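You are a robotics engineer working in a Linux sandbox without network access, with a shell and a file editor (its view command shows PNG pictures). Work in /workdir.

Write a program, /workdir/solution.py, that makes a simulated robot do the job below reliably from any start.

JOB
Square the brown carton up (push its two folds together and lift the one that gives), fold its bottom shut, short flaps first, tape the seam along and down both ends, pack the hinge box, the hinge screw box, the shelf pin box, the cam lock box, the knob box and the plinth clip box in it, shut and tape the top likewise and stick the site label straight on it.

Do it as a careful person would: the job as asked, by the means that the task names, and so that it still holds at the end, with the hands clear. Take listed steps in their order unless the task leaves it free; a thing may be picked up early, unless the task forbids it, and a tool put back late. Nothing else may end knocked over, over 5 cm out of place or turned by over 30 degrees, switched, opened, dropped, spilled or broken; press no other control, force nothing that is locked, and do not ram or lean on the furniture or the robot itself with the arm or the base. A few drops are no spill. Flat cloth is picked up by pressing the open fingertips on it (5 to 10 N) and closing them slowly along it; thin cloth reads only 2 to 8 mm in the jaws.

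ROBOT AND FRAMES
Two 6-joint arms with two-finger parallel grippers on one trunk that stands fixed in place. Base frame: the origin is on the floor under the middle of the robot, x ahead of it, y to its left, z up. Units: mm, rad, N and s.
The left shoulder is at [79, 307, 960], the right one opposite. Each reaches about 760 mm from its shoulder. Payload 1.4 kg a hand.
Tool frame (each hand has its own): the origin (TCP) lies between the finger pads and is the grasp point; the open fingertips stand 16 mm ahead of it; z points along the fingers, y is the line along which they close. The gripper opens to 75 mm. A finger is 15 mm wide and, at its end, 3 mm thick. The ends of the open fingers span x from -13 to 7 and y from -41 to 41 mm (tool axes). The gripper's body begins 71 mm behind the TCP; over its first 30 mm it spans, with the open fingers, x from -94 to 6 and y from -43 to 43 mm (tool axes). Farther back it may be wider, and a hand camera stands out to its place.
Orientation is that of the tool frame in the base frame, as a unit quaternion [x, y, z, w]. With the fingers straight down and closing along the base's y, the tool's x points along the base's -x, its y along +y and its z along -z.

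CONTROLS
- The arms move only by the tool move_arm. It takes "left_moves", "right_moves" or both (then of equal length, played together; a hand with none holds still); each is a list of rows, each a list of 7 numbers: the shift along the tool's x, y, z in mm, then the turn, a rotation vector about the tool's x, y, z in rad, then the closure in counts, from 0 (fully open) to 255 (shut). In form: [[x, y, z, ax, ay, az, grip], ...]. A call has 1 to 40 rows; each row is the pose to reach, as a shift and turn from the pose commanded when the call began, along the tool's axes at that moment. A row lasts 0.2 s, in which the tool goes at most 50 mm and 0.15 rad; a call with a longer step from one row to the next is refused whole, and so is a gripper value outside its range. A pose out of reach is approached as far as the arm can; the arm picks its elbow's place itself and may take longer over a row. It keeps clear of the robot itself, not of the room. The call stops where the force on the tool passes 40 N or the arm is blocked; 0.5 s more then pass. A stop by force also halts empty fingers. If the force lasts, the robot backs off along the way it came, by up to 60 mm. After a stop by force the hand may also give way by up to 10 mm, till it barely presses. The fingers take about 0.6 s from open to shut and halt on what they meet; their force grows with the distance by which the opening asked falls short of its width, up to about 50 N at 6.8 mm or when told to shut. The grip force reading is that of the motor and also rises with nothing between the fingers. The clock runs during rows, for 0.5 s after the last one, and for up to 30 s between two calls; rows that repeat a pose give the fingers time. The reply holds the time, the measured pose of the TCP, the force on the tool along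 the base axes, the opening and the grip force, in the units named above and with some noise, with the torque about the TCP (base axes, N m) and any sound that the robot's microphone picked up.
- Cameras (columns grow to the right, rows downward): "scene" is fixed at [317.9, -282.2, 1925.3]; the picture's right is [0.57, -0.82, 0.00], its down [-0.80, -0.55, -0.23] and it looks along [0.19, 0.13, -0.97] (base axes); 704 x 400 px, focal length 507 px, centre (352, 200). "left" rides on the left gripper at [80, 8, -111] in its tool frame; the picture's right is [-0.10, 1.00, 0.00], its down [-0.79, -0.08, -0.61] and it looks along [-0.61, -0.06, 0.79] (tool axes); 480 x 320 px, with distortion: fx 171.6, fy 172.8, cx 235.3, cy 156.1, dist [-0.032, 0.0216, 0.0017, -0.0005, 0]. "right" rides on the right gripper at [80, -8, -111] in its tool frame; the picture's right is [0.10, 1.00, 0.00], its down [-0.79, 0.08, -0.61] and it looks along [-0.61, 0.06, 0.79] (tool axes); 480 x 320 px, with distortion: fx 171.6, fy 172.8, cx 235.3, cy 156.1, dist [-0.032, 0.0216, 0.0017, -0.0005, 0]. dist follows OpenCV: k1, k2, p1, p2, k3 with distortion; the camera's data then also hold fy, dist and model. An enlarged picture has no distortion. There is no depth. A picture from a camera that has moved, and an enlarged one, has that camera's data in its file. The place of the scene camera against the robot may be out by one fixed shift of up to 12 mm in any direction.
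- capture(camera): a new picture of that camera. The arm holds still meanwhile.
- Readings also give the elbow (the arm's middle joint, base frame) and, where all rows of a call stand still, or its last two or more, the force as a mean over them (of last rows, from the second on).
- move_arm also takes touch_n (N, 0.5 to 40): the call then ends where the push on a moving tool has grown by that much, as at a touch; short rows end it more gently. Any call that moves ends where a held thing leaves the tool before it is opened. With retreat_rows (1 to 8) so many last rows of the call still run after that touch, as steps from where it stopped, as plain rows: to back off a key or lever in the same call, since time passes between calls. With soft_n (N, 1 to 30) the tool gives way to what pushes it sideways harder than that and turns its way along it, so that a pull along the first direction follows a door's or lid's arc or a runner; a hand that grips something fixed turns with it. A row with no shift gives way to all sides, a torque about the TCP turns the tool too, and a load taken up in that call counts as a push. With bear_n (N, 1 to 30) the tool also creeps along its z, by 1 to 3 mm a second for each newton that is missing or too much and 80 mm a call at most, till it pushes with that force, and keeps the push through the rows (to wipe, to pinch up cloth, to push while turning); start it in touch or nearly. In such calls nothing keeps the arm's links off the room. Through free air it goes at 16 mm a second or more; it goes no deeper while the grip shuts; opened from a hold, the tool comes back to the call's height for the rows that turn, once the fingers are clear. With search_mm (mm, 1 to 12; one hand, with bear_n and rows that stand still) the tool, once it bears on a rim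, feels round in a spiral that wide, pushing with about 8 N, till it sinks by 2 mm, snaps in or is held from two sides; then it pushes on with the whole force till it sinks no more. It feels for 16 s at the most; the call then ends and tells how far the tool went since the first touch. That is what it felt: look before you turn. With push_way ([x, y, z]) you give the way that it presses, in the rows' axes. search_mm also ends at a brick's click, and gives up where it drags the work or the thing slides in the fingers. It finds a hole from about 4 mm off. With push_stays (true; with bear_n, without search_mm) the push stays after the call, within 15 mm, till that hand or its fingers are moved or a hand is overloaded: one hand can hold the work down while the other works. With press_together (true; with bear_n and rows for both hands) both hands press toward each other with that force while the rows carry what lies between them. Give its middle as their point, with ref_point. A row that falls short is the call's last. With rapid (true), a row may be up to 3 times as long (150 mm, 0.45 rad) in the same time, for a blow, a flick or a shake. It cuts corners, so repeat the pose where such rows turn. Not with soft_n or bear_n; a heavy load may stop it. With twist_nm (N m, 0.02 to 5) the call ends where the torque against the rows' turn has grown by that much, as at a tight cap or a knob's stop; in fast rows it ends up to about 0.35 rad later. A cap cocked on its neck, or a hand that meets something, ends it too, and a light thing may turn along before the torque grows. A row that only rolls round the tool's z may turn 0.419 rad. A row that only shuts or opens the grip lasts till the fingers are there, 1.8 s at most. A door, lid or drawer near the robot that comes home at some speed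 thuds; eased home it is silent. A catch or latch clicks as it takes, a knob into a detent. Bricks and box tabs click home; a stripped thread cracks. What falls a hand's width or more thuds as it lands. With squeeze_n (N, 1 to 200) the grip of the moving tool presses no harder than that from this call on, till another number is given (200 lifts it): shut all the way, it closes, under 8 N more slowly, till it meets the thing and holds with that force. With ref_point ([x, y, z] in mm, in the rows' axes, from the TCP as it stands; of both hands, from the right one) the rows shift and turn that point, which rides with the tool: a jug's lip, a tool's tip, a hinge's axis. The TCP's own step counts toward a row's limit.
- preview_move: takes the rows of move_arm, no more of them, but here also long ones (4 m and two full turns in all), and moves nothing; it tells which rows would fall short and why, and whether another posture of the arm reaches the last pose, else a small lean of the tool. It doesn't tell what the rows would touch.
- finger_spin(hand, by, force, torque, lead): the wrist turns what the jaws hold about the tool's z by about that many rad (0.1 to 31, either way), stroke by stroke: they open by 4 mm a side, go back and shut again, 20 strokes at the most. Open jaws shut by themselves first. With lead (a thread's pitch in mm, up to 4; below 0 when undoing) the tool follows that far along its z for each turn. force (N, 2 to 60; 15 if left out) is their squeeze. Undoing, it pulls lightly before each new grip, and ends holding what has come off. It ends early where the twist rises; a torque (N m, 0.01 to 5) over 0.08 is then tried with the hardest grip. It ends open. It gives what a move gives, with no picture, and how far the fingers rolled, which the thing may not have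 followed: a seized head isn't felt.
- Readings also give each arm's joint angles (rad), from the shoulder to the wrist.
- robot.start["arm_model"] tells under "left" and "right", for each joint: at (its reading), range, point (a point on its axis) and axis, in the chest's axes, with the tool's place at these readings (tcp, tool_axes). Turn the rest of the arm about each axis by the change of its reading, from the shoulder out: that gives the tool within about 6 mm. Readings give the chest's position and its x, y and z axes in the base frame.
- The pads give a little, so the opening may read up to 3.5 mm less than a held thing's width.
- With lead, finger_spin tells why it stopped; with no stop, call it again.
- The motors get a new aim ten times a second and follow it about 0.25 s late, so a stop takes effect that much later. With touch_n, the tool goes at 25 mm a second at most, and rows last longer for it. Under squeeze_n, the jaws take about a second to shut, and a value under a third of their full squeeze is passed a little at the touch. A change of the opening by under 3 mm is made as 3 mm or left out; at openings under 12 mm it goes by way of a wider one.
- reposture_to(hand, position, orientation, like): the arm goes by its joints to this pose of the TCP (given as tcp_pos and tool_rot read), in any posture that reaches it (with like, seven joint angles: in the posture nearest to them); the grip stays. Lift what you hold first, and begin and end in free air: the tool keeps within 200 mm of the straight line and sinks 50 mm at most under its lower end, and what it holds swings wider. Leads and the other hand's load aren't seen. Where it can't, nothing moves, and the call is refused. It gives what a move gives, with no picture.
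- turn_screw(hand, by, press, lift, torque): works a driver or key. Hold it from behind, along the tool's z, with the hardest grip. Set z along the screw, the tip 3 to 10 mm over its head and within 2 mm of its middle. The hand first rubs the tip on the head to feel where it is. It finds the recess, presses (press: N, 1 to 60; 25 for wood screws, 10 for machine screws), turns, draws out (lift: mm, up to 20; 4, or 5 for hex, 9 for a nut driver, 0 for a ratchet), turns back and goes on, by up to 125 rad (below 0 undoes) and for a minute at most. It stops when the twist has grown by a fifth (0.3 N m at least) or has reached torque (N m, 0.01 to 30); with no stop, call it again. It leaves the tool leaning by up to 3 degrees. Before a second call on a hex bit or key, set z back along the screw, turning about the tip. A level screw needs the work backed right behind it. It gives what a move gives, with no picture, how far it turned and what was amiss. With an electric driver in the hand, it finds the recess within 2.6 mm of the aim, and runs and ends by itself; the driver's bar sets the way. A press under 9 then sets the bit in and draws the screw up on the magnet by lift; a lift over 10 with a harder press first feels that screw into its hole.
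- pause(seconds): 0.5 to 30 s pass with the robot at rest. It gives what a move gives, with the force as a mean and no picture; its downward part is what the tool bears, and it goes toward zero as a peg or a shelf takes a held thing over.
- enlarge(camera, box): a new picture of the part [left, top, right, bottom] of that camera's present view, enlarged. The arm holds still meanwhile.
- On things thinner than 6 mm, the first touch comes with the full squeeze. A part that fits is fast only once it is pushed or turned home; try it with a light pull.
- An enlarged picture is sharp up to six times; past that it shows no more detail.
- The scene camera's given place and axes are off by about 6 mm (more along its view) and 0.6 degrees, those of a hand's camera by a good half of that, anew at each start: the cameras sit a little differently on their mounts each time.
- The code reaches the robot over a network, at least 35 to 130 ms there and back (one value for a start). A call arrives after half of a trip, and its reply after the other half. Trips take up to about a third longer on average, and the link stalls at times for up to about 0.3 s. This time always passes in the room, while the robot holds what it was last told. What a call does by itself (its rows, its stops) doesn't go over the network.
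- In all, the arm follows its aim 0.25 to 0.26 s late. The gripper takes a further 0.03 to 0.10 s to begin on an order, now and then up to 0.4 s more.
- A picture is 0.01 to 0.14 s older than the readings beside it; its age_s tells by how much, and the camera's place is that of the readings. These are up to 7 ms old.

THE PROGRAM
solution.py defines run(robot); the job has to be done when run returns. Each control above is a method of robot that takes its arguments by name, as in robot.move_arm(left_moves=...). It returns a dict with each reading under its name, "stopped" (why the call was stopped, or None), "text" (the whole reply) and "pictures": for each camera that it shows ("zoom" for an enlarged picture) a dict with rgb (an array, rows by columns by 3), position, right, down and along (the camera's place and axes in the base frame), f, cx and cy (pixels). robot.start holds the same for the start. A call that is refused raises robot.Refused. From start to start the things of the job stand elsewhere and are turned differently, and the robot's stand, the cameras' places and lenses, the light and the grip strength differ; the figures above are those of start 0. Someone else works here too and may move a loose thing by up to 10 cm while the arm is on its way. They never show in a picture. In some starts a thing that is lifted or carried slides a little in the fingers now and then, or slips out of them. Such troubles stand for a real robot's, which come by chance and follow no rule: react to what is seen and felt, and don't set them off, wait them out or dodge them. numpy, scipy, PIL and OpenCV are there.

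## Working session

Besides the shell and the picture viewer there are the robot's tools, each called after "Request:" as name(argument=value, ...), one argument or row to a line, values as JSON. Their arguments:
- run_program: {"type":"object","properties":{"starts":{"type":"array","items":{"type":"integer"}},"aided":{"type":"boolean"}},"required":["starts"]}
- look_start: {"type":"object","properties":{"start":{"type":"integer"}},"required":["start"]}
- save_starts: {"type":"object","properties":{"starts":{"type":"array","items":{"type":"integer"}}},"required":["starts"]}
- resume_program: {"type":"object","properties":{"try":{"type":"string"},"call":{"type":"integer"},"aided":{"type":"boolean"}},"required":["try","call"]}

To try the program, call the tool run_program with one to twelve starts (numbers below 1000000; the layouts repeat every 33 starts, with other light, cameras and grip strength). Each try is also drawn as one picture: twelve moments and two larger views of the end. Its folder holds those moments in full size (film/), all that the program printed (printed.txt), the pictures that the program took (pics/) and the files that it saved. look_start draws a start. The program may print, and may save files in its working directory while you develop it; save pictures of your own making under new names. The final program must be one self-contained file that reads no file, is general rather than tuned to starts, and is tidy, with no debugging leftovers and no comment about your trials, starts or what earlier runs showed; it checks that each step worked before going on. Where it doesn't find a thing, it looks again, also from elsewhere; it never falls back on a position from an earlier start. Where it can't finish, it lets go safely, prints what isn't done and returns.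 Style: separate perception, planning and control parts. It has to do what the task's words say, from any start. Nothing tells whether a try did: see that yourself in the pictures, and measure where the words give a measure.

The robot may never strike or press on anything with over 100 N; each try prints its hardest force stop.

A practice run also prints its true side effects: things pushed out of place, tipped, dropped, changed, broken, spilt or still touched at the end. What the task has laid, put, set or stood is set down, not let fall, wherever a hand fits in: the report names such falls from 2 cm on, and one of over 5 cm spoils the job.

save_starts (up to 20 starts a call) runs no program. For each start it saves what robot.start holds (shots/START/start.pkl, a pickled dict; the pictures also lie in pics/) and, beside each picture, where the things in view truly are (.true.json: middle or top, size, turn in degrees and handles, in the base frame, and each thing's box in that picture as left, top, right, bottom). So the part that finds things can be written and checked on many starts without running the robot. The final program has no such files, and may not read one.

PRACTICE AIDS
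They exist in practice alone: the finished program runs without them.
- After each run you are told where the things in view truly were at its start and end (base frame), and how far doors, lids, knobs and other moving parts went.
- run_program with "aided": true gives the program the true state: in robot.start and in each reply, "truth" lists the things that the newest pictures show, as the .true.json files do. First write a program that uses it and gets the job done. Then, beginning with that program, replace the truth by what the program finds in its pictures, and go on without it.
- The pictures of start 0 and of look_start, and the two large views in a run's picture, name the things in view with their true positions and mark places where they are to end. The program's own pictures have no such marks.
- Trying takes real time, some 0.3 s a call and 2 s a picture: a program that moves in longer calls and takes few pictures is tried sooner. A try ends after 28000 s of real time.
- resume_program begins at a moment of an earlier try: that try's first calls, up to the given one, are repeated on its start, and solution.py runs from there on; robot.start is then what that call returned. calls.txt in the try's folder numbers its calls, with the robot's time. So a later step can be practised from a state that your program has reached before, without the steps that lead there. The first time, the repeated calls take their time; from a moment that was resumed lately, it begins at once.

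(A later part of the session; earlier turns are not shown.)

```bash
cd /workdir/dev; cat g_moves.py
```

```text
# ======================================================================================
# Planning: the manoeuvres (their angles are in degrees)
# ======================================================================================

def sin(degrees):
    return math.sin(degrees * DEG)


def cos(degrees):
    return math.cos(degrees * DEG)


def tilted(point, axis, degrees):
    return Pose(point, turn(axis, degrees * DEG))


class Manoeuvre:
    """The steps of one hand in a frame. Its choices, each listed best first, are made to suit the room."""

    side, choices = "right", {}

    def __init__(self, frame, **given):
        self.frame, self.ease = frame, 0.0
        vars(self).update(given)

    def varied(self, **changes):
        return type(self)(**{**vars(self), **changes})

    def step(self, pose, opening, force=NO_FORCE, part=TIP):
        return Step(self.frame @ pose, opening, self.frame.R @ force, part)

    def load(self):
        return Load()

    def outline(self):
        """Enough of its steps to judge the room that it needs; the first is where it begins."""
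        raise NotImplementedError

    def reaches(self):
        """More steps that have to be within reach."""
        return []

    def balls(self, arm):
        """Balls that cover the arm all through its outline."""
        load = self.load().balls
        return np.vstack([arm_balls(arm, arm.joints(step.pose), np.vstack([hand_balls(step.opening), load]))
                          for step in self.outline()])

    def suited(self, arms, obstacles):
        """The same manoeuvre with its open choices made and its ease rated."""
        free = {name: values for name, values in self.choices.items() if name not in vars(self)}

        def variant(ranks):
            return self.varied(**{name: free[name][rank] for name, rank in zip(free, ranks)})

        def ease_of(ranks):
            trial = variant(ranks)
            arm = arms[trial.side]
            return min([ease(arm, trial.outline(), obstacles, trial.load()),
                        *(arm.room(step.pose) / (12 * DEG) for step in trial.reaches())])

        options = itertools.product(*(range(len(values)) for values in free.values()))
        best, found = choose(options, ease_of, lambda ranks: 0.06 * sum(ranks))
        return variant(best).varied(ease=found)


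class Glance(Manoeuvre):
    """A hand's camera looks at the origin of the frame from that hand's side of the table."""

    choices = dict(distance=(400, 480, 320, 560), slope=(40, 28, 52, 18), bearing=(65, 45, 85, 25, 105),
                   roll=(90, 0, 180))

    def outline(self):
        bearing = -self.bearing if self.side == "left" else self.bearing
        camera = facing((0, 0, 0), bearing, self.slope, self.roll).stepped((0, 0, -self.distance))
        return [self.step(camera @ self.camera.inv(), OPEN)]


class Slide(Manoeuvre):
    """A fingertip on the flat carton that takes it to a goal, together with one of the other hand."""

    choices = dict(pitch=(80, 70, 60), lean=(10, 20), along=(0, -40))

    def at(self, share, up, down=0.0, drag=0.0):
        sign = 1 if self.side == "left" else -1
        frame = self.frame.toward(self.goal, share)
        pose = facing((self.along, 160 * sign, 10 + up), 0, self.pitch, 0, -self.lean * sign, TIP_CORNER)
        way = self.goal @ pose.p - self.frame @ pose.p
        return Step(frame @ pose, SHUT, way * drag / (1 + np.linalg.norm(way)) - EZ * down, TIP_CORNER)

    def outline(self):
        return [self.at(0, 50), self.at(0, 0), self.at(0.5, 0), self.at(1, 0), self.at(1, 50)]


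class Anchor(Manoeuvre):
    """The shut left hand on the table beside the left fold; later it shifts the carton and leans clear of it."""

    side, choices = "left", dict(pitch=(85, 75, 65, 55), lean=(22, 32, 42))

    def at(self, out, up, push=0.0, down=0.0, shifted=0.0, clear=0.0):
        clear = max(clear, np.interp(self.spread, (70, 100), (0, 1)))
        point = (self.along, 125 + out - self.shift * shifted, up)
        pose = facing(point, 0, self.pitch, 0, -self.lean - (45 - self.lean) * clear, TIP_CORNER)
        return self.step(pose, SHUT, vec(0, -push, -down), TIP_CORNER)

    def landing(self):
        return [self.at(5, 10), self.at(4, 4), self.at(0, 3), self.at(0, 0, down=8)]

    def shifting(self):
        return [self.at(0, 0, 2, 2), self.at(-2, 12, 3), self.at(-2, 12, 3, 0, 0.8, 0.3), self.at(-2, 12, 3, 0, 1, 1),
                self.at(0, 0, 2, 5, 1, 1)]

    def leaving(self):
        return [self.at(out, up, shifted=1, clear=1) for out, up in ((0, 0), (8, 20), (60, 75), (150, 130))]

    def outline(self):
        return [self.at(10, 50), self.at(5, 8), self.at(0, 8, shifted=1, clear=1), *self.leaving()[1:]]

    def reaches(self):
        return self.landing() + self.shifting()


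class Fork(Manoeuvre):
    """The open right hand on the right fold: one pad pushes it, and the other finger keeps the top wall down."""

    choices = dict(pitch=(88, 80, 72, 64, 56))
    LEAN = 14.0
    PAD_END = vec(7, -OPEN / 2, 16)
    drop = FULL_DROP = OPEN * sin(LEAN)

    @staticmethod
    def force(spread):
        """Sideways and upward: the push toward the other fold that bends the walls at this angle."""
        torque = np.interp(spread, (30, 45), (560, 450))
        return vec(240 + 170 * cos(spread), -170 * sin(spread)) * torque / (170 * 240 * sin(spread))

    def at(self, y, z, push=0.0, lift=0.0):
        pose = facing((self.along - 7, y, z), 0, self.pitch, 0, self.LEAN, self.PAD_END)
        return self.step(pose, OPEN, vec(0, push, lift), self.PAD_END)

    def on(self, spread, effort=1.0, shifted=0.0, off=0.0, down=0.0):
        push, lift = self.force(spread) * effort
        y = -123 - 170 * cos(spread) + self.drop * min(sin(self.LEAN), cos(spread) / sin(spread)) - self.shift * shifted
        return self.at(y - min(off, 15), 6 + 170 * sin(spread) - self.drop + off, push, lift - down)

    def seated(self, tool, spread):
        """The same manoeuvre for a fingertip that has come to sit this far below the fold."""
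        height = (self.frame.inv() @ tool @ self.PAD_END)[2]
        return self.varied(drop=np.clip(6 + 170 * sin(spread) - height, 0, self.FULL_DROP))

    def entry(self):
        if self.spread < Carton.STILL_FLAT / DEG:
            return [self.at(-306, 60), self.at(-306, 8)]
        return [self.on(self.spread, 0, off=off) for off in (50, 8)]

    def outline(self):
        return [*self.entry(), self.on(max(self.spread, 45)), self.on(75), self.on(75, shifted=1),
                self.on(145, shifted=1), self.on(85, 0, 1, 50)]


class StandUp(Manoeuvre):
    """Hooks the lying carton's upper flap, pinches it, carries the carton to a goal and tips it onto its far end.

    The frame and the goal lie on the edge that it tips over.
    """

    choices = dict(hook=(30, 35, 40, 45), hang=(80, 75, 70, 65), roll=(90, -90))

    def at(self, share, tilt, pitch, opening, slack=0.0, up=0.0, back=0.0):
        edge = self.frame.toward(self.goal, share).moved(EZ * up)
        flap_end = edge @ tilted((0, 0, 0), EY, tilt) @ tilted((-self.length, 0, 174), EY, pitch - tilt)
        return Step(flap_end @ facing((22 - back, 0, slack), 0, 0, self.roll), opening)

    def entry(self):
        return [self.at(0, 0, self.hook, 70, slack, back=back) for slack, back in ((-8, 28), (22, 0))]

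    def raised(self):
        """The tilt at which the flap is pinched: well before the carton would topple by itself."""
        return min(self.hook, self.length / 6.6)

    def hooking(self):
        return [self.at(0, self.raised() * share, self.hook, opening, slack)
                for share, opening, slack in ((0.33, 56, 24), (0.66, 42, 18), (1, 26, 10))]

    def pinch(self):
        return self.at(0, self.raised(), self.hook, SHUT)

    def carrying(self):
        tilts = {share: self.hook + (self.hang - self.hook) * share for share in (0.1, 0.25, 0.5, 0.75, 1)}
        return [self.at(share, tilt, tilt, SHUT, up=16) for share, tilt in tilts.items()]

    def tipping(self):
        rows = *[(self.hang, SHUT)] * 3, *[(self.hang, 24)] * 4, (82, 36), (85, 50)
        return [self.at(1, tilt, self.hang, opening) for tilt, opening in rows]

    def leaving(self):
        return self.at(1, 85, self.hang, 50, back=60)

    def outline(self):
        return [*self.entry(), self.pinch(), *self.carrying()[2::2], self.tipping()[-1], self.leaving()]


class Drag(Manoeuvre):
    """The right hand pinches the upright near flap from above and draws the carton to a goal.

    Both frames lie on the crease.
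    """

    choices, along, angle = dict(pitch=(90, 75, 60, 50)), 0.0, 0.0

    def at(self, share, back, opening):
        pose = tilted((0, 0, 0), EY, self.angle) @ facing((0, self.along, 64), -90, self.pitch, part=EZ * back)
        return Step(self.frame.toward(self.goal, share) @ pose, opening)

    def outline(self):
        return [self.at(0, 55, 45), self.at(0, 0, 45), self.at(1, 0, 45), self.at(1, 55, 45)]


class EndDrag(Drag):
    """The same with the left hand at the end of the flap, bent by any angle; the left flap has to be down."""

    side, choices, along = "left", dict(pitch=(5, 12, 20)), 103.0


class RightFlap(Manoeuvre):
    """The right hand pinches the right flap, bends it and pushes it down; the frame lies on its crease."""

    choices = dict(pitch=(75, 68, 61))
    REACH = 54.0

    def on(self, angle, lean, opening, reach=REACH, off=2.0, force=NO_FORCE):
        point = (-5, reach * sin(angle) - off * cos(angle), reach * cos(angle) + off * sin(angle))
        tip = vec(0, -max(opening, 4) / 2, 16)
        pose = facing(point, 0, self.pitch, 0, -lean, tip)
        return self.step(pose, opening, force, pose.inv() @ (-5, 0, 0) if opening == SHUT else tip)

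    def entry(self):
        return [self.on(0, 0, 50, reach, 25) for reach in (108, self.REACH)]

    def bending(self):
        return [self.on(angle, angle, SHUT, force=-EZ * down) for angle, down in ((10, 6), (25, 6), (40, 5), (52, 3))]

    def pushing(self):
        rows = ((54, 52, 12, 2), (54, 52, 25, 3), (54, 52, 40, 4), (54, 52, 50, 5),
                (65, 30, 50, 7), (80, 10, 50, 8), (104, 0, 50, 8))
        return [self.on(angle, lean, opening, force=vec(0, 0.7 * cos(angle), -sin(angle)) * push)
                for angle, lean, opening, push in rows]

    def leaving(self):
        return [self.on(75, 0, 50), self.on(35, 0, 50, 75), self.on(20, 0, 50, 105)]

    def outline(self):
        return [*self.entry(), self.bending()[-1], self.pushing()[-1], *self.leaving()]


class LeftFlap(Manoeuvre):
    """The left fingertips fold the left flap, then back its wall; the frame lies on its crease."""

    side, choices = "left", dict(pitch=(42, 35, 28, 21), heading=(-85, -75))
    FOLDING = ((-4, 65, 0, 0), (12, 63, 4, 1), (35, 57, 4.5, 2.5), (55, 42, 3.5, 4), (64, 20, 1.5, 5), (62, 0, 0, 6))

    def at(self, inward, up, push=0.0, down=0.0):
        pitch = np.interp(inward, (35, 60), (min(25, self.pitch), self.pitch))
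        return self.step(facing((0, -inward, up), self.heading, pitch), SHUT, vec(0, -push, -down))

    def folding(self):
        """Rows of how far inward and up the fingertips are, and how hard they push inward and down."""
        return [*self.FOLDING, (60, 6 - 60 * sin(self.pitch - 6), -1, 6)]

    def backing(self):
        return [self.at(-30, -15), self.at(-5, -15)]

    def rising(self):
        return [self.at(-18, 0), self.at(-18, 65)]

    def leaving(self):
        return [self.at(60, 20), self.at(40, 50), self.at(-30, 50)]

    def outline(self):
        return [*self.backing(), *self.rising(), *(self.at(*row) for row in self.folding()[2:])]


class Straddle(Manoeuvre):
    """Astride a short wall, the right hand squeezes its flap so far in that it stays down.

    The frame lies on the crease, and inward is the sign of the way along y into the carton.
    """

    choices = dict(pitch=(80, 73, 66, 59))
    # inward, up, opening, downward force
    SQUEEZING = ((40, 26, 70, 1), (44, 0, 70, 6), (38, -24, 66, 8),
                 (36, -26, 42, 8), (24, -28, 28, 7), (14, -28, 17, 5))
    LEAVING = ((25, -26, 40, 0), (38, -20, 70, 0), (40, 10, 70, 0), (36, 100, 70, 0))

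    def at(self, inward, up, opening, down=0.0, push=0.0):
        tip = vec(0, self.inward * opening / 2, 16)
        pose = facing((-8, self.inward * inward, up), 0, self.pitch - max(up, 0) / 7, 0, 18 * self.inward, tip)
        return self.step(pose, opening, vec(0, push, -down), tip)

    def entry(self):
        return [self.at(*row) for row in (self.LEAVING[-1], *self.SQUEEZING[:2])]

    def bracing(self, push=0.0):
        """Holds the flap in, which keeps the walls square, and backs the wall against the other hand."""
        return self.at(42, -22, 52, 8, push)

    def outline(self):
        return [self.at(*row) for row in (self.LEAVING[-1], self.SQUEEZING[2], self.SQUEEZING[-1])]


class HoldDown(Manoeuvre):
    """The shut right hand, turned along the seam, keeps the right flap down; the frame lies on its crease."""

    choices = dict(slant=(8, 14, 20), pitch=(100, 92, 84))

    def at(self, up, down=0.0):
        pose = tilted((self.slant - 22, 52 - up / 3, up), EY, -self.slant) @ facing((0, 0, 0), -90, self.pitch)
        return self.step(pose, SHUT, -EZ * down)

    def outline(self):
        return [self.at(60), self.at(0, 4), self.at(100)]


class FarFlap(Manoeuvre):
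    """The left hand pinches the end of the far flap and creases it; the frame lies on the crease."""

    side, choices = "left", dict(pitch=(12, 20, 4, 28))
    inward, end, grip, way_out = -1, 38, vec(0, 99, 68), 50

    def at(self, angle, opening=SHUT, down=0.0, out=0.0):
        pose = tilted((0, 0, 0), EY, angle * self.inward) @ facing(self.grip + EY * out, -90, self.pitch)
        return self.step(pose, opening, -EZ * down, NO_FORCE)

    def bending(self, start, end):
        return [self.at(angle, down=10) for angle in np.linspace(start, end, 7)]

    def outline(self):
        return [self.at(self.start, 40, out=55), self.at(self.start, down=10), self.at(80, down=10),
                self.at(self.end, 20, out=self.way_out)]


class NearFlap(FarFlap):
    """The same for the near flap, with the hand level so that its heel passes the creased far flap."""

    choices = dict(pitch=(1, 5))
    inward, end, grip, way_out = 1, 72, vec(0, 107, 66), 72


class Clasp(Manoeuvre):
    """The open right hand comes down on the long flaps, one fingertip on each."""

    choices = dict(pitch=(90, 84, 78, 72), roll=(90, -90), along=(-68, -80))
    slant = 1 / 6

    def at(self, up, force=0.0, opening=OPEN):
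        pose = facing((min(up, 48) * self.slant, self.along, up + 2), 0, self.pitch - up / 10, self.roll, part=TIP)
        return self.step(pose, opening, -EZ * force)

    def outline(self):
        return [self.at(100), self.at(48), self.at(0, 19, 45)]


class Press(Manoeuvre):
    """The left hand presses both long flaps shut, so near their middle that the gun can't tilt the carton."""

    side = "left"

    def at(self, up, force=0.0):
        return self.step(facing((0, 46, up + 2), -75, 20, part=TIP_CORNER), 40, -EZ * force, TIP_CORNER)

    def outline(self):
        return [self.at(40), self.at(0), self.at(0, 18)]


class Steady(Manoeuvre):
    """Astride the far edge of the shut flaps, the open left hand holds the carton still."""

    side, choices = "left", dict(heading=(-112, -105, -118, -98), pitch=(8, 13, 20, 27))
    CORNER = vec(7, -OPEN / 2, 16)

    def at(self, up, force=0.0):
        pose = facing((64 + min(up, 11), 93, up + 2), self.heading, self.pitch, -60, part=self.CORNER)
        return self.step(pose, OPEN, -EZ * force, self.CORNER)

    def entry(self):
        press = Press(self.frame)
        return [press.at(0, 5), press.at(25), self.step(facing((60, 100, 52), -85, 15, part=TIP_CORNER), OPEN),
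                self.at(60), self.at(10), self.at(0), self.at(0, 18)]

    def outline(self):
        return [self.at(0, 18)]

    def reaches(self):
        return [self.at(60)]


class Stroke(Manoeuvre):
    """The gun's roller goes up the right wall, along the seam and down the left wall."""

    WALL_PUSH, TOP_PUSH = 5.3, 7.0
    # Rows of the roller's y and z, and the slope at which the handle rises ahead of it.
    RISING = ((-132, -45, 82), (-132, -45, 82), (-132, -33, 82), (-132, -20, 82), (-132, -8, 82))
    FIRST_CORNER = ((-136, 0, 82), (-134, 22, 80), (-110, 22, 76))
    FIRST_HALF = ((-110, 12, 76), (-108, 12, 76), (-85, 12, 74), (-55, 12, 72), (-22, 12, 71))
    SECOND_HALF = ((-22, 12, 71), (4, 12, 70), (30, 12, 63), (58, 12, 54), (82, 12, 46), (100, 12, 42), (112, 12, 42))
    LAST_CORNER = ((119, 22, 42), (146, 17, 42), (146, -12, 42))
    SINKING = ((133, -12, 42), (133, -14, 42), (133, -25, 42), (133, -35, 41), (133, -44, 40))
    CUTTING = ((145, -50, 58), (158, -60, 58))
    LEAVING = ((160, -30, 50), (160, 50, 50), (0, 60, 70), (-170, 50, 82))

    def load(self):
        return Gun.load(self.grasp.inv())

    def at(self, y, z, slope, force=NO_FORCE, trim=NO_FORCE):
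        gun = Pose.aimed(trim + (0, y, z), -EX, (0, -cos(slope), -sin(slope))).stepped(-Gun.ROLLER)
        return self.step(gun @ self.grasp, SHUT, force, self.grasp.inv() @ Gun.ROLLER)

    def roller(self, tool):
        return self.frame.inv() @ tool @ self.grasp.inv() @ Gun.ROLLER

    def outline(self):
        rows = self.FIRST_CORNER[1], *self.SECOND_HALF[1::2], self.LAST_CORNER[1], self.CUTTING[-1]
        return [self.at(-170, -45, 82), self.at(*self.RISING[0], EY * self.WALL_PUSH),
                self.at(*self.SINKING[-1], -EY * self.WALL_PUSH), *(self.at(*row) for row in rows)]


class LayDown(Manoeuvre):
    """A fingertip on an end wall: with one of the other hand it lifts the carton, lets it swing and lays it down.

    The frame and the goal lie on the far edge of the carton's foot.
    """

    choices = dict(pitch=(70, 60, 50, 40), last_pitch=(70, 60, 50, 40), lean=(42, 47))
    PIVOT = vec(-152, 0, 157)

    def at(self, share, tilt, height=None, off=0.0, push=0.0, lift=0.0):
        sign, frame = 1 if self.side == "left" else -1, self.frame.toward(self.goal, share)
        x, _, z = turn(EY, tilt * DEG) @ self.PIVOT
        pitch, corner = self.pitch + (self.last_pitch - self.pitch) * share, vec(7, sign * OPEN / 2, 16)
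        pose = facing((x, (124 + off) * sign, height or z), 0, pitch, 0, -sign * self.lean, corner)
        return Step(frame @ pose, OPEN, frame.R @ (0, -sign * push, lift), corner)

    def lifting(self, push):
        return [self.at(*row, push=push, lift=0.6) for row in ((0.1, 15), (0.4, 25, 222), (0.7, 38, 230), (1, 52, 232))]

    def lowering(self, push):
        return [self.at(1, tilt, push=push) for tilt in (56, 70, 80, 90)] + [self.at(1, 90, push=push, lift=-1)]

    def outline(self):
        return [self.at(0, 0, off=35), self.at(0, 0, push=6), *self.lifting(6)[1::2], self.at(1, 90, push=6),
                self.at(1, 90, off=40)]


class Grasp(Manoeuvre):
    """Takes a thing from its place, which is the frame, or sets it down there."""

    rise, squeeze = 70.0, 200.0

    def grasp(self):
        """The tool's pose in the frame of the thing's place."""
        raise NotImplementedError

    def at(self, up, opening):
        return Step((self.frame @ self.grasp()).moved(EZ * up), opening)

    def outline(self):
        return [self.at(up, self.opening) for up in (self.rise, 0)]


class GunCarry(Grasp):
    """By the handle from behind, to lay the gun down at a goal; if need be twisted, so that the gun turns to fit."""

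    choices = dict(pitch=(75, 65, 55, 48, 42), twist=(0, -8, -16, -24, -32, -40, -52, 25, 50))
    rise, goal = 55.0, None

    @property
    def opening(self):
        return min(OPEN, 55 + abs(self.twist) / 2)

    def grasp(self):
        along = np.interp(self.pitch, (55, 75), (-54, -62))
        return facing((along, Gun.HANDLE_Y, Gun.MIDDLE_HEIGHT), self.twist, self.pitch)

    def laying(self):
        return self.varied(frame=self.goal, twist=0)

    def outline(self):
        return Grasp.outline(self) + (Grasp.outline(self.laying()) if self.goal else [])


class GunTurn(GunCarry):
    """The same from over the roll, for a gun whose handle points away from the robot."""

    choices = dict(pitch=(85, 75, 65, 55, 47), along=(-85, -115), twist=(0, 16, 32, -16, 52, -40))

    def grasp(self):
        return facing((self.along, Gun.HANDLE_Y, Gun.MIDDLE_HEIGHT), 180 + self.twist, self.pitch)


class GunHold(Grasp):
    """By the handle with the hand turned round, as taping needs it."""

    choices, opening = dict(pitch=(105, 112)), 55.0

    def grasp(self):
        return facing((-45, Gun.HANDLE_Y, Gun.MIDDLE_HEIGHT), 180, self.pitch)


class BoxGrasp(Grasp):
    """By the upper part of a box's long sides; if need be leaning and twisted, so that the box turns to fit."""

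    choices = dict(pitch=(84, 72, 96, 60, 108, 48, 39), spare=(20, 12), lean=(0, 15, -15), twist=(0, 20, -20))
    squeeze = 16.0

    @property
    def opening(self):
        return min(OPEN, self.box.width + self.spare + 0.6 * abs(self.twist) + 0.3 * abs(self.lean))

    def grasp(self):
        point = ((self.pitch - 90) / 3.5, 0, max(self.box.height - 9, 24 + 0.3 * abs(self.lean)))
        return facing(point, self.twist, self.pitch, 0, self.lean)


class Sweep(Manoeuvre):
    """The fingertips pass over the origin of the frame just above boxes that lie flat, and topple one that doesn't."""

    choices = dict(pitch=(80, 65, 50, 95))

    def at(self, along, up):
        return self.step(facing((along * cos(self.course), along * sin(self.course), up), 0, self.pitch, part=TIP), 24)

    def outline(self):
        return [self.at(*row) for row in ((-65, 110), (-65, 47), (0, 47), (50, 47), (50, 110))]


class Stow(Manoeuvre):
    """Lowers a held box to its slot in the carton, whose place is the frame.

    In the far row the box is set down on its near edge, which keeps the wrist clear of the far flap.
    """

    choices = dict(tilt=(0, 7, 14, 21))

    def at(self, up, opening):
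        x, _, z = self.slot.p
        slot = self.slot.swung(vec(4.5, 0, z), EY, -np.interp(z, (7, 40), (12, 3)) * DEG * (x > 0))
        return self.step(slot.moved(EZ * up) @ self.grasp, opening)

    def above(self, opening):
        place = Pose((-5, 0.7 * self.slot.p[1], 212), turn(EY, -self.tilt * DEG) @ self.slot.R)
        return self.step(place @ self.grasp, opening)

    def outline(self):
        return [self.above(SHUT), self.at(45, SHUT), self.at(0, SHUT)]


class LabelGrasp(Grasp):
    """By the faces of the label's free end, which the fingers bend up by the pitch."""

    choices = dict(pitch=(15, 25, 35, 5, 45))
    opening, rise, squeeze = 26.0, 100.0, 25.0

    def pinching(self, shift):
        level = facing((0, 0, 0), self.twist, 0, self.roll, part=TIP_CORNER)
        return tilted(Label.PINCH + shift, EY, self.pitch) @ level

    def grasp(self):
        return self.pinching((0, 0, 0))

    def at(self, up, opening, back=0.0):
        return self.step(self.pinching((-back, 0, up + self.pitch / 4 * (opening == SHUT))), opening)

    def outline(self):
        return [self.at(0, self.opening, 35), self.at(0, self.opening, 8), self.at(self.rise, SHUT)]


class LabelLaying(LabelGrasp):
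    """Sets the far end of the hanging label on its place, which is the frame, and lowers the rest."""

    choices = dict(pitch=(25, 35, 45))

    def reach(self, slope, up=0.0):
        """Where the fingers are, from their place on the flat label, when the label rises to them at this slope."""
        length = Label.FREE_LENGTH - np.interp(slope, (10, 30), (3, 0))
        return vec(Label.FREE_LENGTH - length * cos(slope), 0, length * sin(slope) + up)

    def hover(self):
        return self.reach(Label.droop(self.pitch), 30)

    def lowering(self):
        slopes = np.linspace(Label.droop(self.pitch), 10, 5)
        return [self.step(self.pinching(self.reach(slope)), SHUT) for slope in slopes]

    def leaving(self):
        rows = (0, 0), (32, 0), (45, 30)
        return [self.step(self.pinching(self.reach(10, up) - EX * back), 12) for back, up in rows]

    def outline(self):
        return [self.step(self.pinching(self.hover()), SHUT), *self.leaving()]


class Dab(Manoeuvre):
    """The right fingertips press the label on, from its middle outward; the frame lies on the label."""

    choices = dict(pitch=(80, 70, 60), roll=(90, -90))

    def at(self, across, along, up, force=0.0):
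        return self.step(facing((across, along, up + 2), 0, self.pitch, self.roll, part=TIP), SHUT, -EZ * force)

    def dabs(self):
        spots = [(across, sign * along) for along in (7, 21, 35, 49) for sign in (1, -1) for across in (20, -20)]
        rows = (12, 0), (0, 7), (0, 7), (0, 7), (12, 0), (12, 0)
        return [self.at(*spot, up, force) for spot in spots for up, force in rows]

    def outline(self):
        return [self.at(0, 0, 45), *(self.at(across, along, 0, 7) for across in (20, -20) for along in (49, -49))]
```

```bash
cd /workdir/dev; cat off.py dry.py mklay.py; ls ../runs/099_start25 ../runs/099_start25/pics | head -60
```

```text
# offline helpers
import glob,json,pickle,os,sys,time
for _p in sorted(glob.glob('/workdir/dev/[a-z]_*.py')): exec(compile(open(_p).read(),_p,'exec'))
np.set_printoptions(precision=1, suppress=True, linewidth=170)
def I(v): return ','.join(str(int(round(x))) for x in v)
def load(path):
    j=json.load(open(path[:-4]+'.json')); j['rgb']=cv2.imread(path)[...,::-1]
    return View(j)
def rect(v,frame,ur,vr,res,grid=10):
    """picture of the frame's xy plane: x to the right, y down"""
    us=np.arange(ur[0],ur[1],res);vs=np.arange(vr[0],vr[1],res)
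    U,V=np.meshgrid(us,vs); px=v.project(frame@np.stack([U,V,U*0],-1)).astype('f4')
    im=cv2.remap(v.rgb[...,::-1].copy(),px[...,0],px[...,1],cv2.INTER_CUBIC)
    if grid:
      for u in range(int(math.ceil(ur[0]/grid))*grid,int(ur[1]),grid):
        for w in range(int(math.ceil(vr[0]/grid))*grid,int(vr[1]),grid):
            c=(int(round((u-ur[0])/res)),int(round((w-vr[0])/res)))
            big=u%(5*grid)==0 and w%(5*grid)==0
            cv2.circle(im,c,2 if big else 1,(0,0,255) if big else (255,80,0),-1)
            if big: cv2.putText(im,f'{u},{w}',(c[0]+2,c[1]-3),0,0.35,(0,200,0),1)
    return im
def stack(ims,cols):
    h=max(i.shape[0] for i in ims); w=max(i.shape[1] for i in ims)
    M=np.zeros((-(-len(ims)//cols)*h,cols*w,3),np.uint8)
    for k,i in enumerate(ims): M[k//cols*h:k//cols*h+i.shape[0],k%cols*w:k%cols*w+i.shape[1]]=i
    return M
def truth(s):
    T={}
    for c in ('left','right','scene'): T.update({t['name']:t for t in json.load(open(f'/workdir/shots/{s}/pics/000_{c}.true.json'))['things']})
    return T
def flat_truth(s):
    T=truth(s)
    if 'brown carton' in T: t=T['brown carton']; return Pose.flat(*t['centre'][:2],740,(t['yaw']+90)*DEG)
    for n,off in (('back wall',170),('left wall',-35)):
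        if 'brown carton '+n in T:
            t=T['brown carton '+n]; a=t['axis']; return Pose.flat(*t['centre'][:2],740,math.atan2(-a[1],-a[0])).stepped((0,off,0))
    t=T['brown carton inside']; return Pose.flat(*t['top'][:2],740,(t['yaw']+90)*DEG).stepped((45,0,0))
exec(compile(open('/workdir/dev/devtools.py').read(),'devtools','exec'))
if 'Job' not in globals():
    class Job: pass
def views(s,run='051'): return loads(open(f'/workdir/runs/{run}_start{s}/views.pkl','rb').read())
def survey_views(run):
    """the survey's views of a run, rebuilt from its pictures with the calibration that it ended with"""
    n,job=loads(open(f'{run}/cp_01.pkl','rb').read()); eyes,rig=job.eyes,job.rig
    files=[f for f in sorted(glob.glob(f'{run}/pics/*_zoom.png'),key=lambda f:int(os.path.basename(f).split('_')[0]))][1:20]
    class R:
        def enlarge(s,**k): return {'pictures':{'zoom':s.pic}}
    rig.robot=R(); out=[]
    for k,f in enumerate(files):
        cam='scene' if k<3 else 'left' if k<11 else 'right'
        pic=json.load(open(f[:-4]+'.json')); pic['rgb']=cv2.imread(f)[...,::-1]; rig.robot.pic=pic
        for s,h in rig.hands.items():
            h.read=View(pic).told@eyes.seats[s].inv() if s==cam else h.arm.chain(vec(*eyes.ASIDE[s])*DEG)[1]
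        out.append(eyes.view(cam))
    return job,out
# dry.py: run /workdir/solution.py against an ideal robot (no physics)
import pickle,sys,os,numpy as np
os.chdir('/tmp'); G={}; import re; src=open('/workdir/solution.py').read(); i=src.index('    def approach(self, thing'); src=src[:i]+re.sub(r'if [^\n]*\.gap [^\n]*:','if 0:',src[i:]); src=src.replace('if not 7 < flat - self.span() < 32','if 0').replace('if self.span() < 380','if 0').replace('if np.abs(error).max() > 24','if 0').replace('TIP_CORNER)[2] > 10','TIP_CORNER)[2] > 1000'); exec(compile(src,'/workdir/solution.py','exec'),G)
Pose,Rotation,SIDES=G['Pose'],G['Rotation'],G['SIDES']
class Fake:
    class Refused(Exception): pass
    def __init__(s):
        s.start=pickle.load(open(f'/workdir/shots/{sys.argv[1] if len(sys.argv)>1 else 7}/start.pkl','rb')); s.pics=s.start['pictures']; s.clock=0
        s.P={h:Pose(s.start[h+'_tcp_pos'],Rotation.from_quat(s.start[h+'_tool_rot']).as_matrix()) for h in SIDES}; s.g={h:0 for h in SIDES}
        if G['RESUME']:
            H=G['loads'](G['RESUME'][0])[1].rig.hands; s.P={h:H[h].told for h in SIDES}; s.g={h:255-H[h].opening*3.4 for h in SIDES}
        s.start.update(s.r())
    def r(s):
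        d=dict(stopped=None,text='clock heard: rip',clock=s.clock)
        for h in SIDES: d.update({h+'_tcp_pos':s.P[h].p,h+'_tool_rot':Rotation.from_matrix(s.P[h].R).as_quat(),h+'_contact_force':[0,0,0],h+'_moment':[0,0,0],h+'_finger_gap':75*(1-s.g[h]/255)})
        return d
    def move_arm(s,**k):
        for h in SIDES:
            if h+'_moves' in k:
                P=[Pose()]+[Pose(r[:3],G['spun'](r[3:6])) for r in k[h+'_moves']]; g=np.max([a.gap(b) for a,b in zip(P,P[1:])],0); assert g[0]<50 and g[1]<.15,g
                r=k[h+'_moves'][-1]; s.P[h]=s.P[h]@P[-1]; s.g[h]=r[6]; n=len(k[h+'_moves'])
        s.clock+=n*.2+.6; return s.r()
    def reposture_to(s,hand,position,orientation): s.P[hand]=Pose(position,Rotation.from_quat(orientation).as_matrix()); return s.r()
    def pause(s,seconds): return s.r()
    def capture(s,camera): return dict(pictures=s.pics,text='clock')
    def enlarge(s,camera,box): return dict(pictures={'zoom':s.pics[camera]},text='clock')
G['DRY']=True; G['Hand'].holds=lambda s,t:True; G['Lookout'].hold_on_gun=lambda s,g:g
def survey(s):
    w=G['loads'](open('/workdir/dev/layouts.pkl','rb').read())[int(sys.argv[1])]; w.boxes.sort(key=lambda b: [k[0] for k in G['Box'].KINDS].index(b.name))
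    for a,b in zip((s.world.carton,s.world.gun,s.world.label,s.world.card,*s.world.boxes),(w.carton,w.gun,w.label,w.card,*w.boxes)): a.place=b.place
    s.world.edge=round(w.edge/50-.3)*50
    for h in (s.rig.right,s.rig.left): s.step_aside(h)
    s.world.surveyed=True
G['Lookout'].survey=survey; G['Lookout'].boxes_moved=G['Lookout'].long_flap_stands=lambda s:False; G['Lookout'].find=lambda *a,**k: None
G['log']=lambda *a: print(*[f'{x:.2f}' if isinstance(x,float) else x for x in a]) if str(a[0]).strip().startswith(('??','plan','TROUBLE','GAVE')) else None
f=Fake(); G['run'](f); print('dry ok',round(f.clock),'s')
from off import *
W={};ims=[]
for s in range(20):
    T=truth(s); w=World(); w.carton.place=flat_truth(s).stepped((0,-85,0))
    if s in (0,4,6,7,9,11,18): T=loads(open(f'/tmp/cal{s}.pkl','rb').read())[2]
    for b in w.boxes:
        if b.name in T: b.place=Pose.flat(*T[b.name]['centre'][:2],740,(T[b.name]['yaw']+90)*DEG)
    t=T['site label']; w.label.place=Pose.flat(*t['centre'][:2],740,(t['yaw']+90)*DEG)
    class R: start=pickle.load(open(f'/workdir/shots/{s}/start.pkl','rb'))
    rig=Rig(R); V=[View(R.start['pictures'][c],c) for c in ('scene','right','left')]
    for v in V:
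        for h in rig.hands.values():
            p=arm_parts(h.arm,h.arm.joints(h.read),h.read,75); v.hide(p[:3] if h.side==v.camera else p)
        v.white=table_colour([v],740)
    L=[t for t in (w.carton,w.label,*w.boxes[1:]) if t.place]
    c=Calibration({k:h.arm for k,h in rig.hands.items()},V[:1],L)
    for t in L: c.spread[c.slots[t]]=(0.1,0.1,0.001)
    c.spread[c.slots['height']]=0.01; c.solve((40,))
    if 'red tape gun' in T: g=T['red tape gun']; w.gun.place=Pose.flat(*g['centre'][:2],740,g['yaw']*DEG).stepped((4.5,3.5,0))
    else: w.gun.spot(V[:2],vec(500,-610,740),(220,200),Lookout.SLIGHT_YAW)
    if 'leaflet' in T: t=T['leaflet']; w.card.place=Pose.flat(*t['centre'][:2],740,(t['yaw']+90)*DEG).stepped((-93,0,0))
    else: w.card.spot(V[:2],vec(700,-250,740),(250,280),Lookout.SLIGHT_YAW/2)
    w.edge={9:230,18:200}.get(s) or table_edge(V[:1],740,w.things()); w.surveyed=True; W[s]=w
    fr=Pose.aimed((0,0,740),-EZ,-EY); im=rect(V[0],fr,(-560,1000),(-1000,-120),4,0)
    px=lambda P:(((fr.inv()@P)[:,:2]+(560,1000))/4).astype(np.int32)
    for t in w.things(): cv2.polylines(im,[cv2.convexHull(px(t.corners() if t is not w.card else t.place@cuboid((0,-210,0),(1,210,0))))],True,(0,255,0))
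    cv2.polylines(im,[px(np.array([(w.edge,500,0),(w.edge,w.gun.place.p[1]-150,0),(900,w.gun.place.p[1]-150,0)]))],False,(0,0,255)); cv2.putText(im,str(s),(5,20),0,.7,(0,255,255),2); ims.append(im)
    print(s,*[f'{I(t.place.p[:2])}/{t.place.yaw/DEG:.0f}' for t in (w.carton,w.gun,w.card)],round(w.edge),len(w.things()),end=' ; ')
open('layouts.pkl','wb').write(dumps(W)); cv2.imwrite('/tmp/m.png',stack(ims,4))
../runs/099_start25:
calls.txt
film
film.png
pics
printed.txt
solution.py

../runs/099_start25/pics:
000_left.json
000_left.png
000_right.json
000_right.png
000_scene.json
000_scene.png
006_zoom.json
006_zoom.png
007_zoom.json
007_zoom.png
008_zoom.json
008_zoom.png
009_zoom.json
009_zoom.png
014_zoom.json
014_zoom.png
018_zoom.json
018_zoom.png
023_zoom.json
023_zoom.png
027_zoom.json
027_zoom.png
030_zoom.json
030_zoom.png
034_zoom.json
034_zoom.png
037_zoom.json
037_zoom.png
041_zoom.json
041_zoom.png
046_zoom.json
046_zoom.png
049_zoom.json
049_zoom.png
053_zoom.json
053_zoom.png
057_zoom.json
057_zoom.png
060_zoom.json
060_zoom.png
065_zoom.json
065_zoom.png
069_zoom.json
069_zoom.png
073_zoom.json
073_zoom.png
081_zoom.json
081_zoom.png
086_zoom.json
086_zoom.png
091_zoom.json
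```

```bash
cd /workdir/dev; sed -n 1,215p p_skills.py
```

```text
# ======================================================================================
# Control: the steps of the job
# ======================================================================================

class Skill:
    """What all steps of the job have in common."""

    def __init__(self, job):
        self.job, self.rig, self.world, self.eyes, self.planner = job, job.rig, job.world, job.eyes, job.planner
        self.carton, self.gun, self.left, self.right = job.world.carton, job.world.gun, job.rig.left, job.rig.right

    def approach(self, thing, *manoeuvres, among_boxes=False):
        """Go to where the manoeuvres begin, look at the thing once more and shift them to match."""
        before, middle = thing.place, thing.corners().mean(0)
        log('plan', *map(dm, manoeuvres))  # dev
        if min(manoeuvre.ease for manoeuvre in manoeuvres) < 0:
            raise Trouble(f"the hands have no room to work on the {thing.name}")
        self.line_up(manoeuvres, middle)
        stood = [hand.aim for hand in self.rig.hands.values()]
        self.eyes.find(thing)
        shift, angle = before.gap(thing.place)
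        if shift > 12 or angle > 6 * DEG:
            raise Trouble(f"the {thing.name} is not where it was")
        if among_boxes and self.eyes.boxes_moved():
            raise Trouble("a box is not where it was")
        if stood != [hand.aim for hand in self.rig.hands.values()]:
            self.line_up(manoeuvres, middle)
        return [each.varied(frame=thing.place @ before.inv() @ each.frame) for each in manoeuvres]

    def line_up(self, manoeuvres, point):
        """Take the hands to where the manoeuvres begin; an idle hand gives way and watches a point."""
        first, second = (self.rig.hands[side] for side in (manoeuvres[0].side, other(manoeuvres[0].side)))
        if not second.busy:
            self.eyes.give_way(second, point, manoeuvres[0].balls(first.arm))
        for manoeuvre in manoeuvres:
            self.rig.travel(self.rig.hands[manoeuvre.side], manoeuvre.outline()[0], self.world.blocks())

    def together(self, plans, speed, steps_of):
        self.rig.move(speed, settle=2, **{plan.side: steps_of(plan) for plan in plans})

    def look_at_carton(self, spread_doubt=1.0, flap_doubt=3.0, **expected):
        """Locate the carton, whose spread and flaps may differ by so many degrees from what is expected."""
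        vars(self.carton).update(expected, doubt=np.append(spread_doubt, np.broadcast_to(flap_doubt, 4)) * DEG)
        self.eyes.find(self.carton)
        self.carton.doubt = np.minimum(self.carton.doubt, 3 * DEG)
        carton_truth()  # dev

    def pinch(self, hand, step, squeeze, way_back):
        """Shut the fingers on a flap."""
        self.rig.move(20, settle=4, squeeze_n=squeeze, **{hand.side: step})
        if not 1.5 < hand.gap < 7:
            self.rig.move(100, **{hand.side: [40.0, 40.0, *way_back]})
            raise Trouble("the fingers missed the flap")

    def pick(self, thing, grasp, up):
        """Take hold of a thing and lift it; returns the grasp as it was made."""
        return self.lift(thing, self.seize(thing, grasp), up)

    def seize(self, thing, grasp):
        grasp, = self.approach(thing, grasp)
        hand = self.rig.hands[grasp.side]
        self.rig.move(100, settle=1, **{hand.side: grasp.at(0, grasp.opening)})
        self.rig.move(15, settle=4, squeeze_n=grasp.squeeze, **{hand.side: grasp.at(0, SHUT)})
        if not hand.holds(thing):
            self.rig.move(**{hand.side: [grasp.opening] * 3 + grasp.outline()[:1]})
            raise Trouble(f"the fingers did not close on the {thing.name} as they should")
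        thing.taken_from, thing.loose = thing.home, False
        hand.take(thing, grasp)
        return grasp

    def lift(self, thing, grasp, up):
        hand = self.rig.hands[grasp.side]
        self.rig.move(70, **{hand.side: grasp.at(up, SHUT)})
        st('lifted', [hand.side])  # dev
        if not hand.holds(thing):
            raise Trouble(f"the {thing.name} slipped out of the fingers")
        return grasp

    def put(self, thing, grasp):
        """From above the grasp's frame: set the thing down there, rise and see that it lies there."""
        hand = self.rig.hands[grasp.side]
        self.rig.move(70, settle=2, **{hand.side: grasp.at(-1, SHUT)})
        hand.set_free()
        thing.loose, thing.place = True, grasp.frame
        self.rig.move(**{hand.side: [grasp.at(0, SHUT), *[grasp.opening] * 3, grasp.outline()[0]]})
        self.eyes.find(thing)

    def bring(self, thing, grasp):
        self.rig.travel(self.rig.hands[grasp.side], grasp.at(grasp.rise, SHUT), self.world.blocks())
        self.put(thing, grasp)

    def recover(self, hands):
        """After a trouble: stop pushing, back off, and put what is still held back where it was taken."""
        for hand in hands:
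            if hand.thing and not hand.holds(hand.thing):
                hand.thing.fell(hand.place_of_load(self.world.height))
                hand.set_free()
        self.rig.stop_pushing(hands)
        empty = [hand for hand in hands if not hand.thing]
        for hand in empty:
            self.rig.let_go(hand)
        for hand in hands:
            if hand.thing:
                self.put_back(hand, empty)

    def put_back(self, hand, idle_hands):
        """Put what a hand holds where it was taken, or else lower it till it rests on something."""
        for _ in range(2):
            with contextlib.suppress(Trouble):
                self.bring(hand.thing, hand.grasp)
            if not hand.thing:
                return
            self.eyes.clear_away(idle_hands)
        with contextlib.suppress(Trouble):
            drop = hand.at.p[2] - self.world.height - 25
            self.rig.move(25, touch_n=12, **{hand.side: hand.at.moved(-EZ * drop)})
        hand.thing.fell(hand.place_of_load(self.world.height))
        self.rig.let_go(hand)


class Squarer(Skill):
    """Opens the flat carton into a square tube."""

    def __init__(self, job):
        super().__init__(job)
        self.height, self.push, self.good_enough = 8.5, 18.0, Planner.GOOD

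    def square(self):
        while self.carton.spread < Carton.STILL_FLAT and self.make_room():
            pass
        anchor, fork, _ = self.planner.squaring()
        fork, anchor = self.approach(self.carton, fork, anchor, among_boxes=True)
        self.rig.move(80, left=anchor.landing(), right=fork.entry())
        if self.carton.spread < Carton.STILL_FLAT:
            self.pop(anchor, fork)
        self.overbend(anchor, fork)
        self.look_at_carton(15)
        if self.carton.spread < 82 * DEG:
            raise Trouble("the carton springs back")

    def look_again(self):
        """After a trouble the carton may stand open by any angle."""
        self.carton.doubt = vec(10, 1, 1, 1, 1) * DEG
        self.carton.other_states = [self.carton.opened(spread * DEG, 0) for spread in (2, 20, 40, 65, 90)]
        self.eyes.find(self.carton)
        self.carton.doubt = np.minimum(self.carton.doubt, 2 * DEG)

    def make_room(self):
        """Move the gun and the flat carton if the hands need it; True if the carton should be judged again."""
        gun_place, carton_place = self.planner.making_room(self.good_enough)
        if gun_place:
            self.job.taper.lay_gun(gun_place)
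        if carton_place:
            self.slide(carton_place)
        self.good_enough /= 3
        return carton_place and self.good_enough > 0.04

    def slide(self, goal):
        plans = self.approach(self.carton, *self.planner.sliding(goal))
        self.together(plans, 60, lambda plan: [plan.at(0, 0), plan.at(0, 0, 6)])
        self.together(plans, 60, lambda plan: [plan.at(0, 0, 6, 1.7), plan.at(1, 0, 6, 2.3)])
        self.together(plans, 60, lambda plan: [plan.at(1, 0, 6), plan.at(1, 0), plan.at(1, 50)])
        self.look_at_carton(1, 0.5, place=goal)

    def bend(self, anchor, fork, spreads, **state):
        pushes = [max(0.0, fork.force(spread)[0] - 1.5) for spread in spreads]
        self.rig.move(80, settle=2, left=[anchor.at(0, 0, push, 8, **state) for push in pushes],
                      right=[fork.on(spread, shifted=state.get("shifted", 0), down=1) for spread in spreads])

    def pop(self, anchor, fork):
        """Push the two folds together and lift the right one; what is felt sets the next attempt."""
        _, y, z = self.meet_fold(fork)
        self.rig.move(60, left=anchor.at(0, 0, 7, 9), right=fork.at(y, z, 9))
        flat = self.span()
        log('   flat', flat, fork.frame.inv() @ self.right.at @ Fork.PAD_END, fork.frame.inv() @ self.left.at @ TIP_CORNER)  # dev
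        if flat > 385:
            self.rig.move(60, settle=5, left=[anchor.at(0, 0, push - 1, 10) for push in (9, self.push)],
                          right=[fork.at(y, z + 24, push, 0.5 - push / 18) for push in (9, self.push)])
        if self.span() < 380:
            self.height -= 1.5
            raise Trouble("a finger slipped over the fold")
        self.bend(anchor, fork, (20, 28, 36, 45))
        log('   span', flat - self.span())  # dev
        if not 7 < flat - self.span() < 32:
            self.height, self.push = self.height + 0.9, min(self.push + 4, 26)
            raise Trouble("the carton did not open")
        vars(self.carton).update(vars(self.carton.opened(40 * DEG, 0)))

    def span(self):
        return np.linalg.norm(self.right.at @ Fork.PAD_END - self.left.at @ TIP_CORNER)

    def meet_fold(self, fork):
        """Feel for the table, then bring the fingertip against the end of the fold; returns where it is."""
        def tip_after(*points):
            self.rig.move(40, settle=2, right=[fork.at(*point) for point in points])
            return fork.frame.inv() @ self.right.at @ Fork.PAD_END

        wanted = tip_after((-306, 8), (-306, -3, 0, -3))[2] + self.height
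        aimed = 2 * wanted - tip_after((-306, wanted), (-297, wanted))[2]
        return tip_after((-280, aimed))

    def overbend(self, anchor, fork):
        """Bend the walls well past square, since they spring back."""
        spread = max(75.0, self.carton.spread / DEG)
        self.bend(anchor, fork, np.linspace(self.carton.spread / DEG, spread, 5))
        fork = fork.seated(self.right.at, spread)
        vars(self.carton).update(vars(self.carton.opened(88 * DEG, fork.shift)))
        self.rig.move(40, 0.2, left=anchor.shifting(),
                      right=[fork.on(spread, 0.8, share, down=1) for share in (0, 0, 0.8, 1, 1)])
        self.bend(anchor, fork, (90, 100, 108), shifted=1, clear=1)
        fork = fork.seated(self.right.at, 108)
        self.rig.move(150, left=[anchor.at(0, 0, 0, 5, 1, 1), *anchor.leaving()], right=fork.on(108, 0.4, 1, down=6))
        self.rig.move(80, settle=30, right=[fork.on(each, 0.4, 1, down=5) for each in (115, 123, 131, 139)])
```

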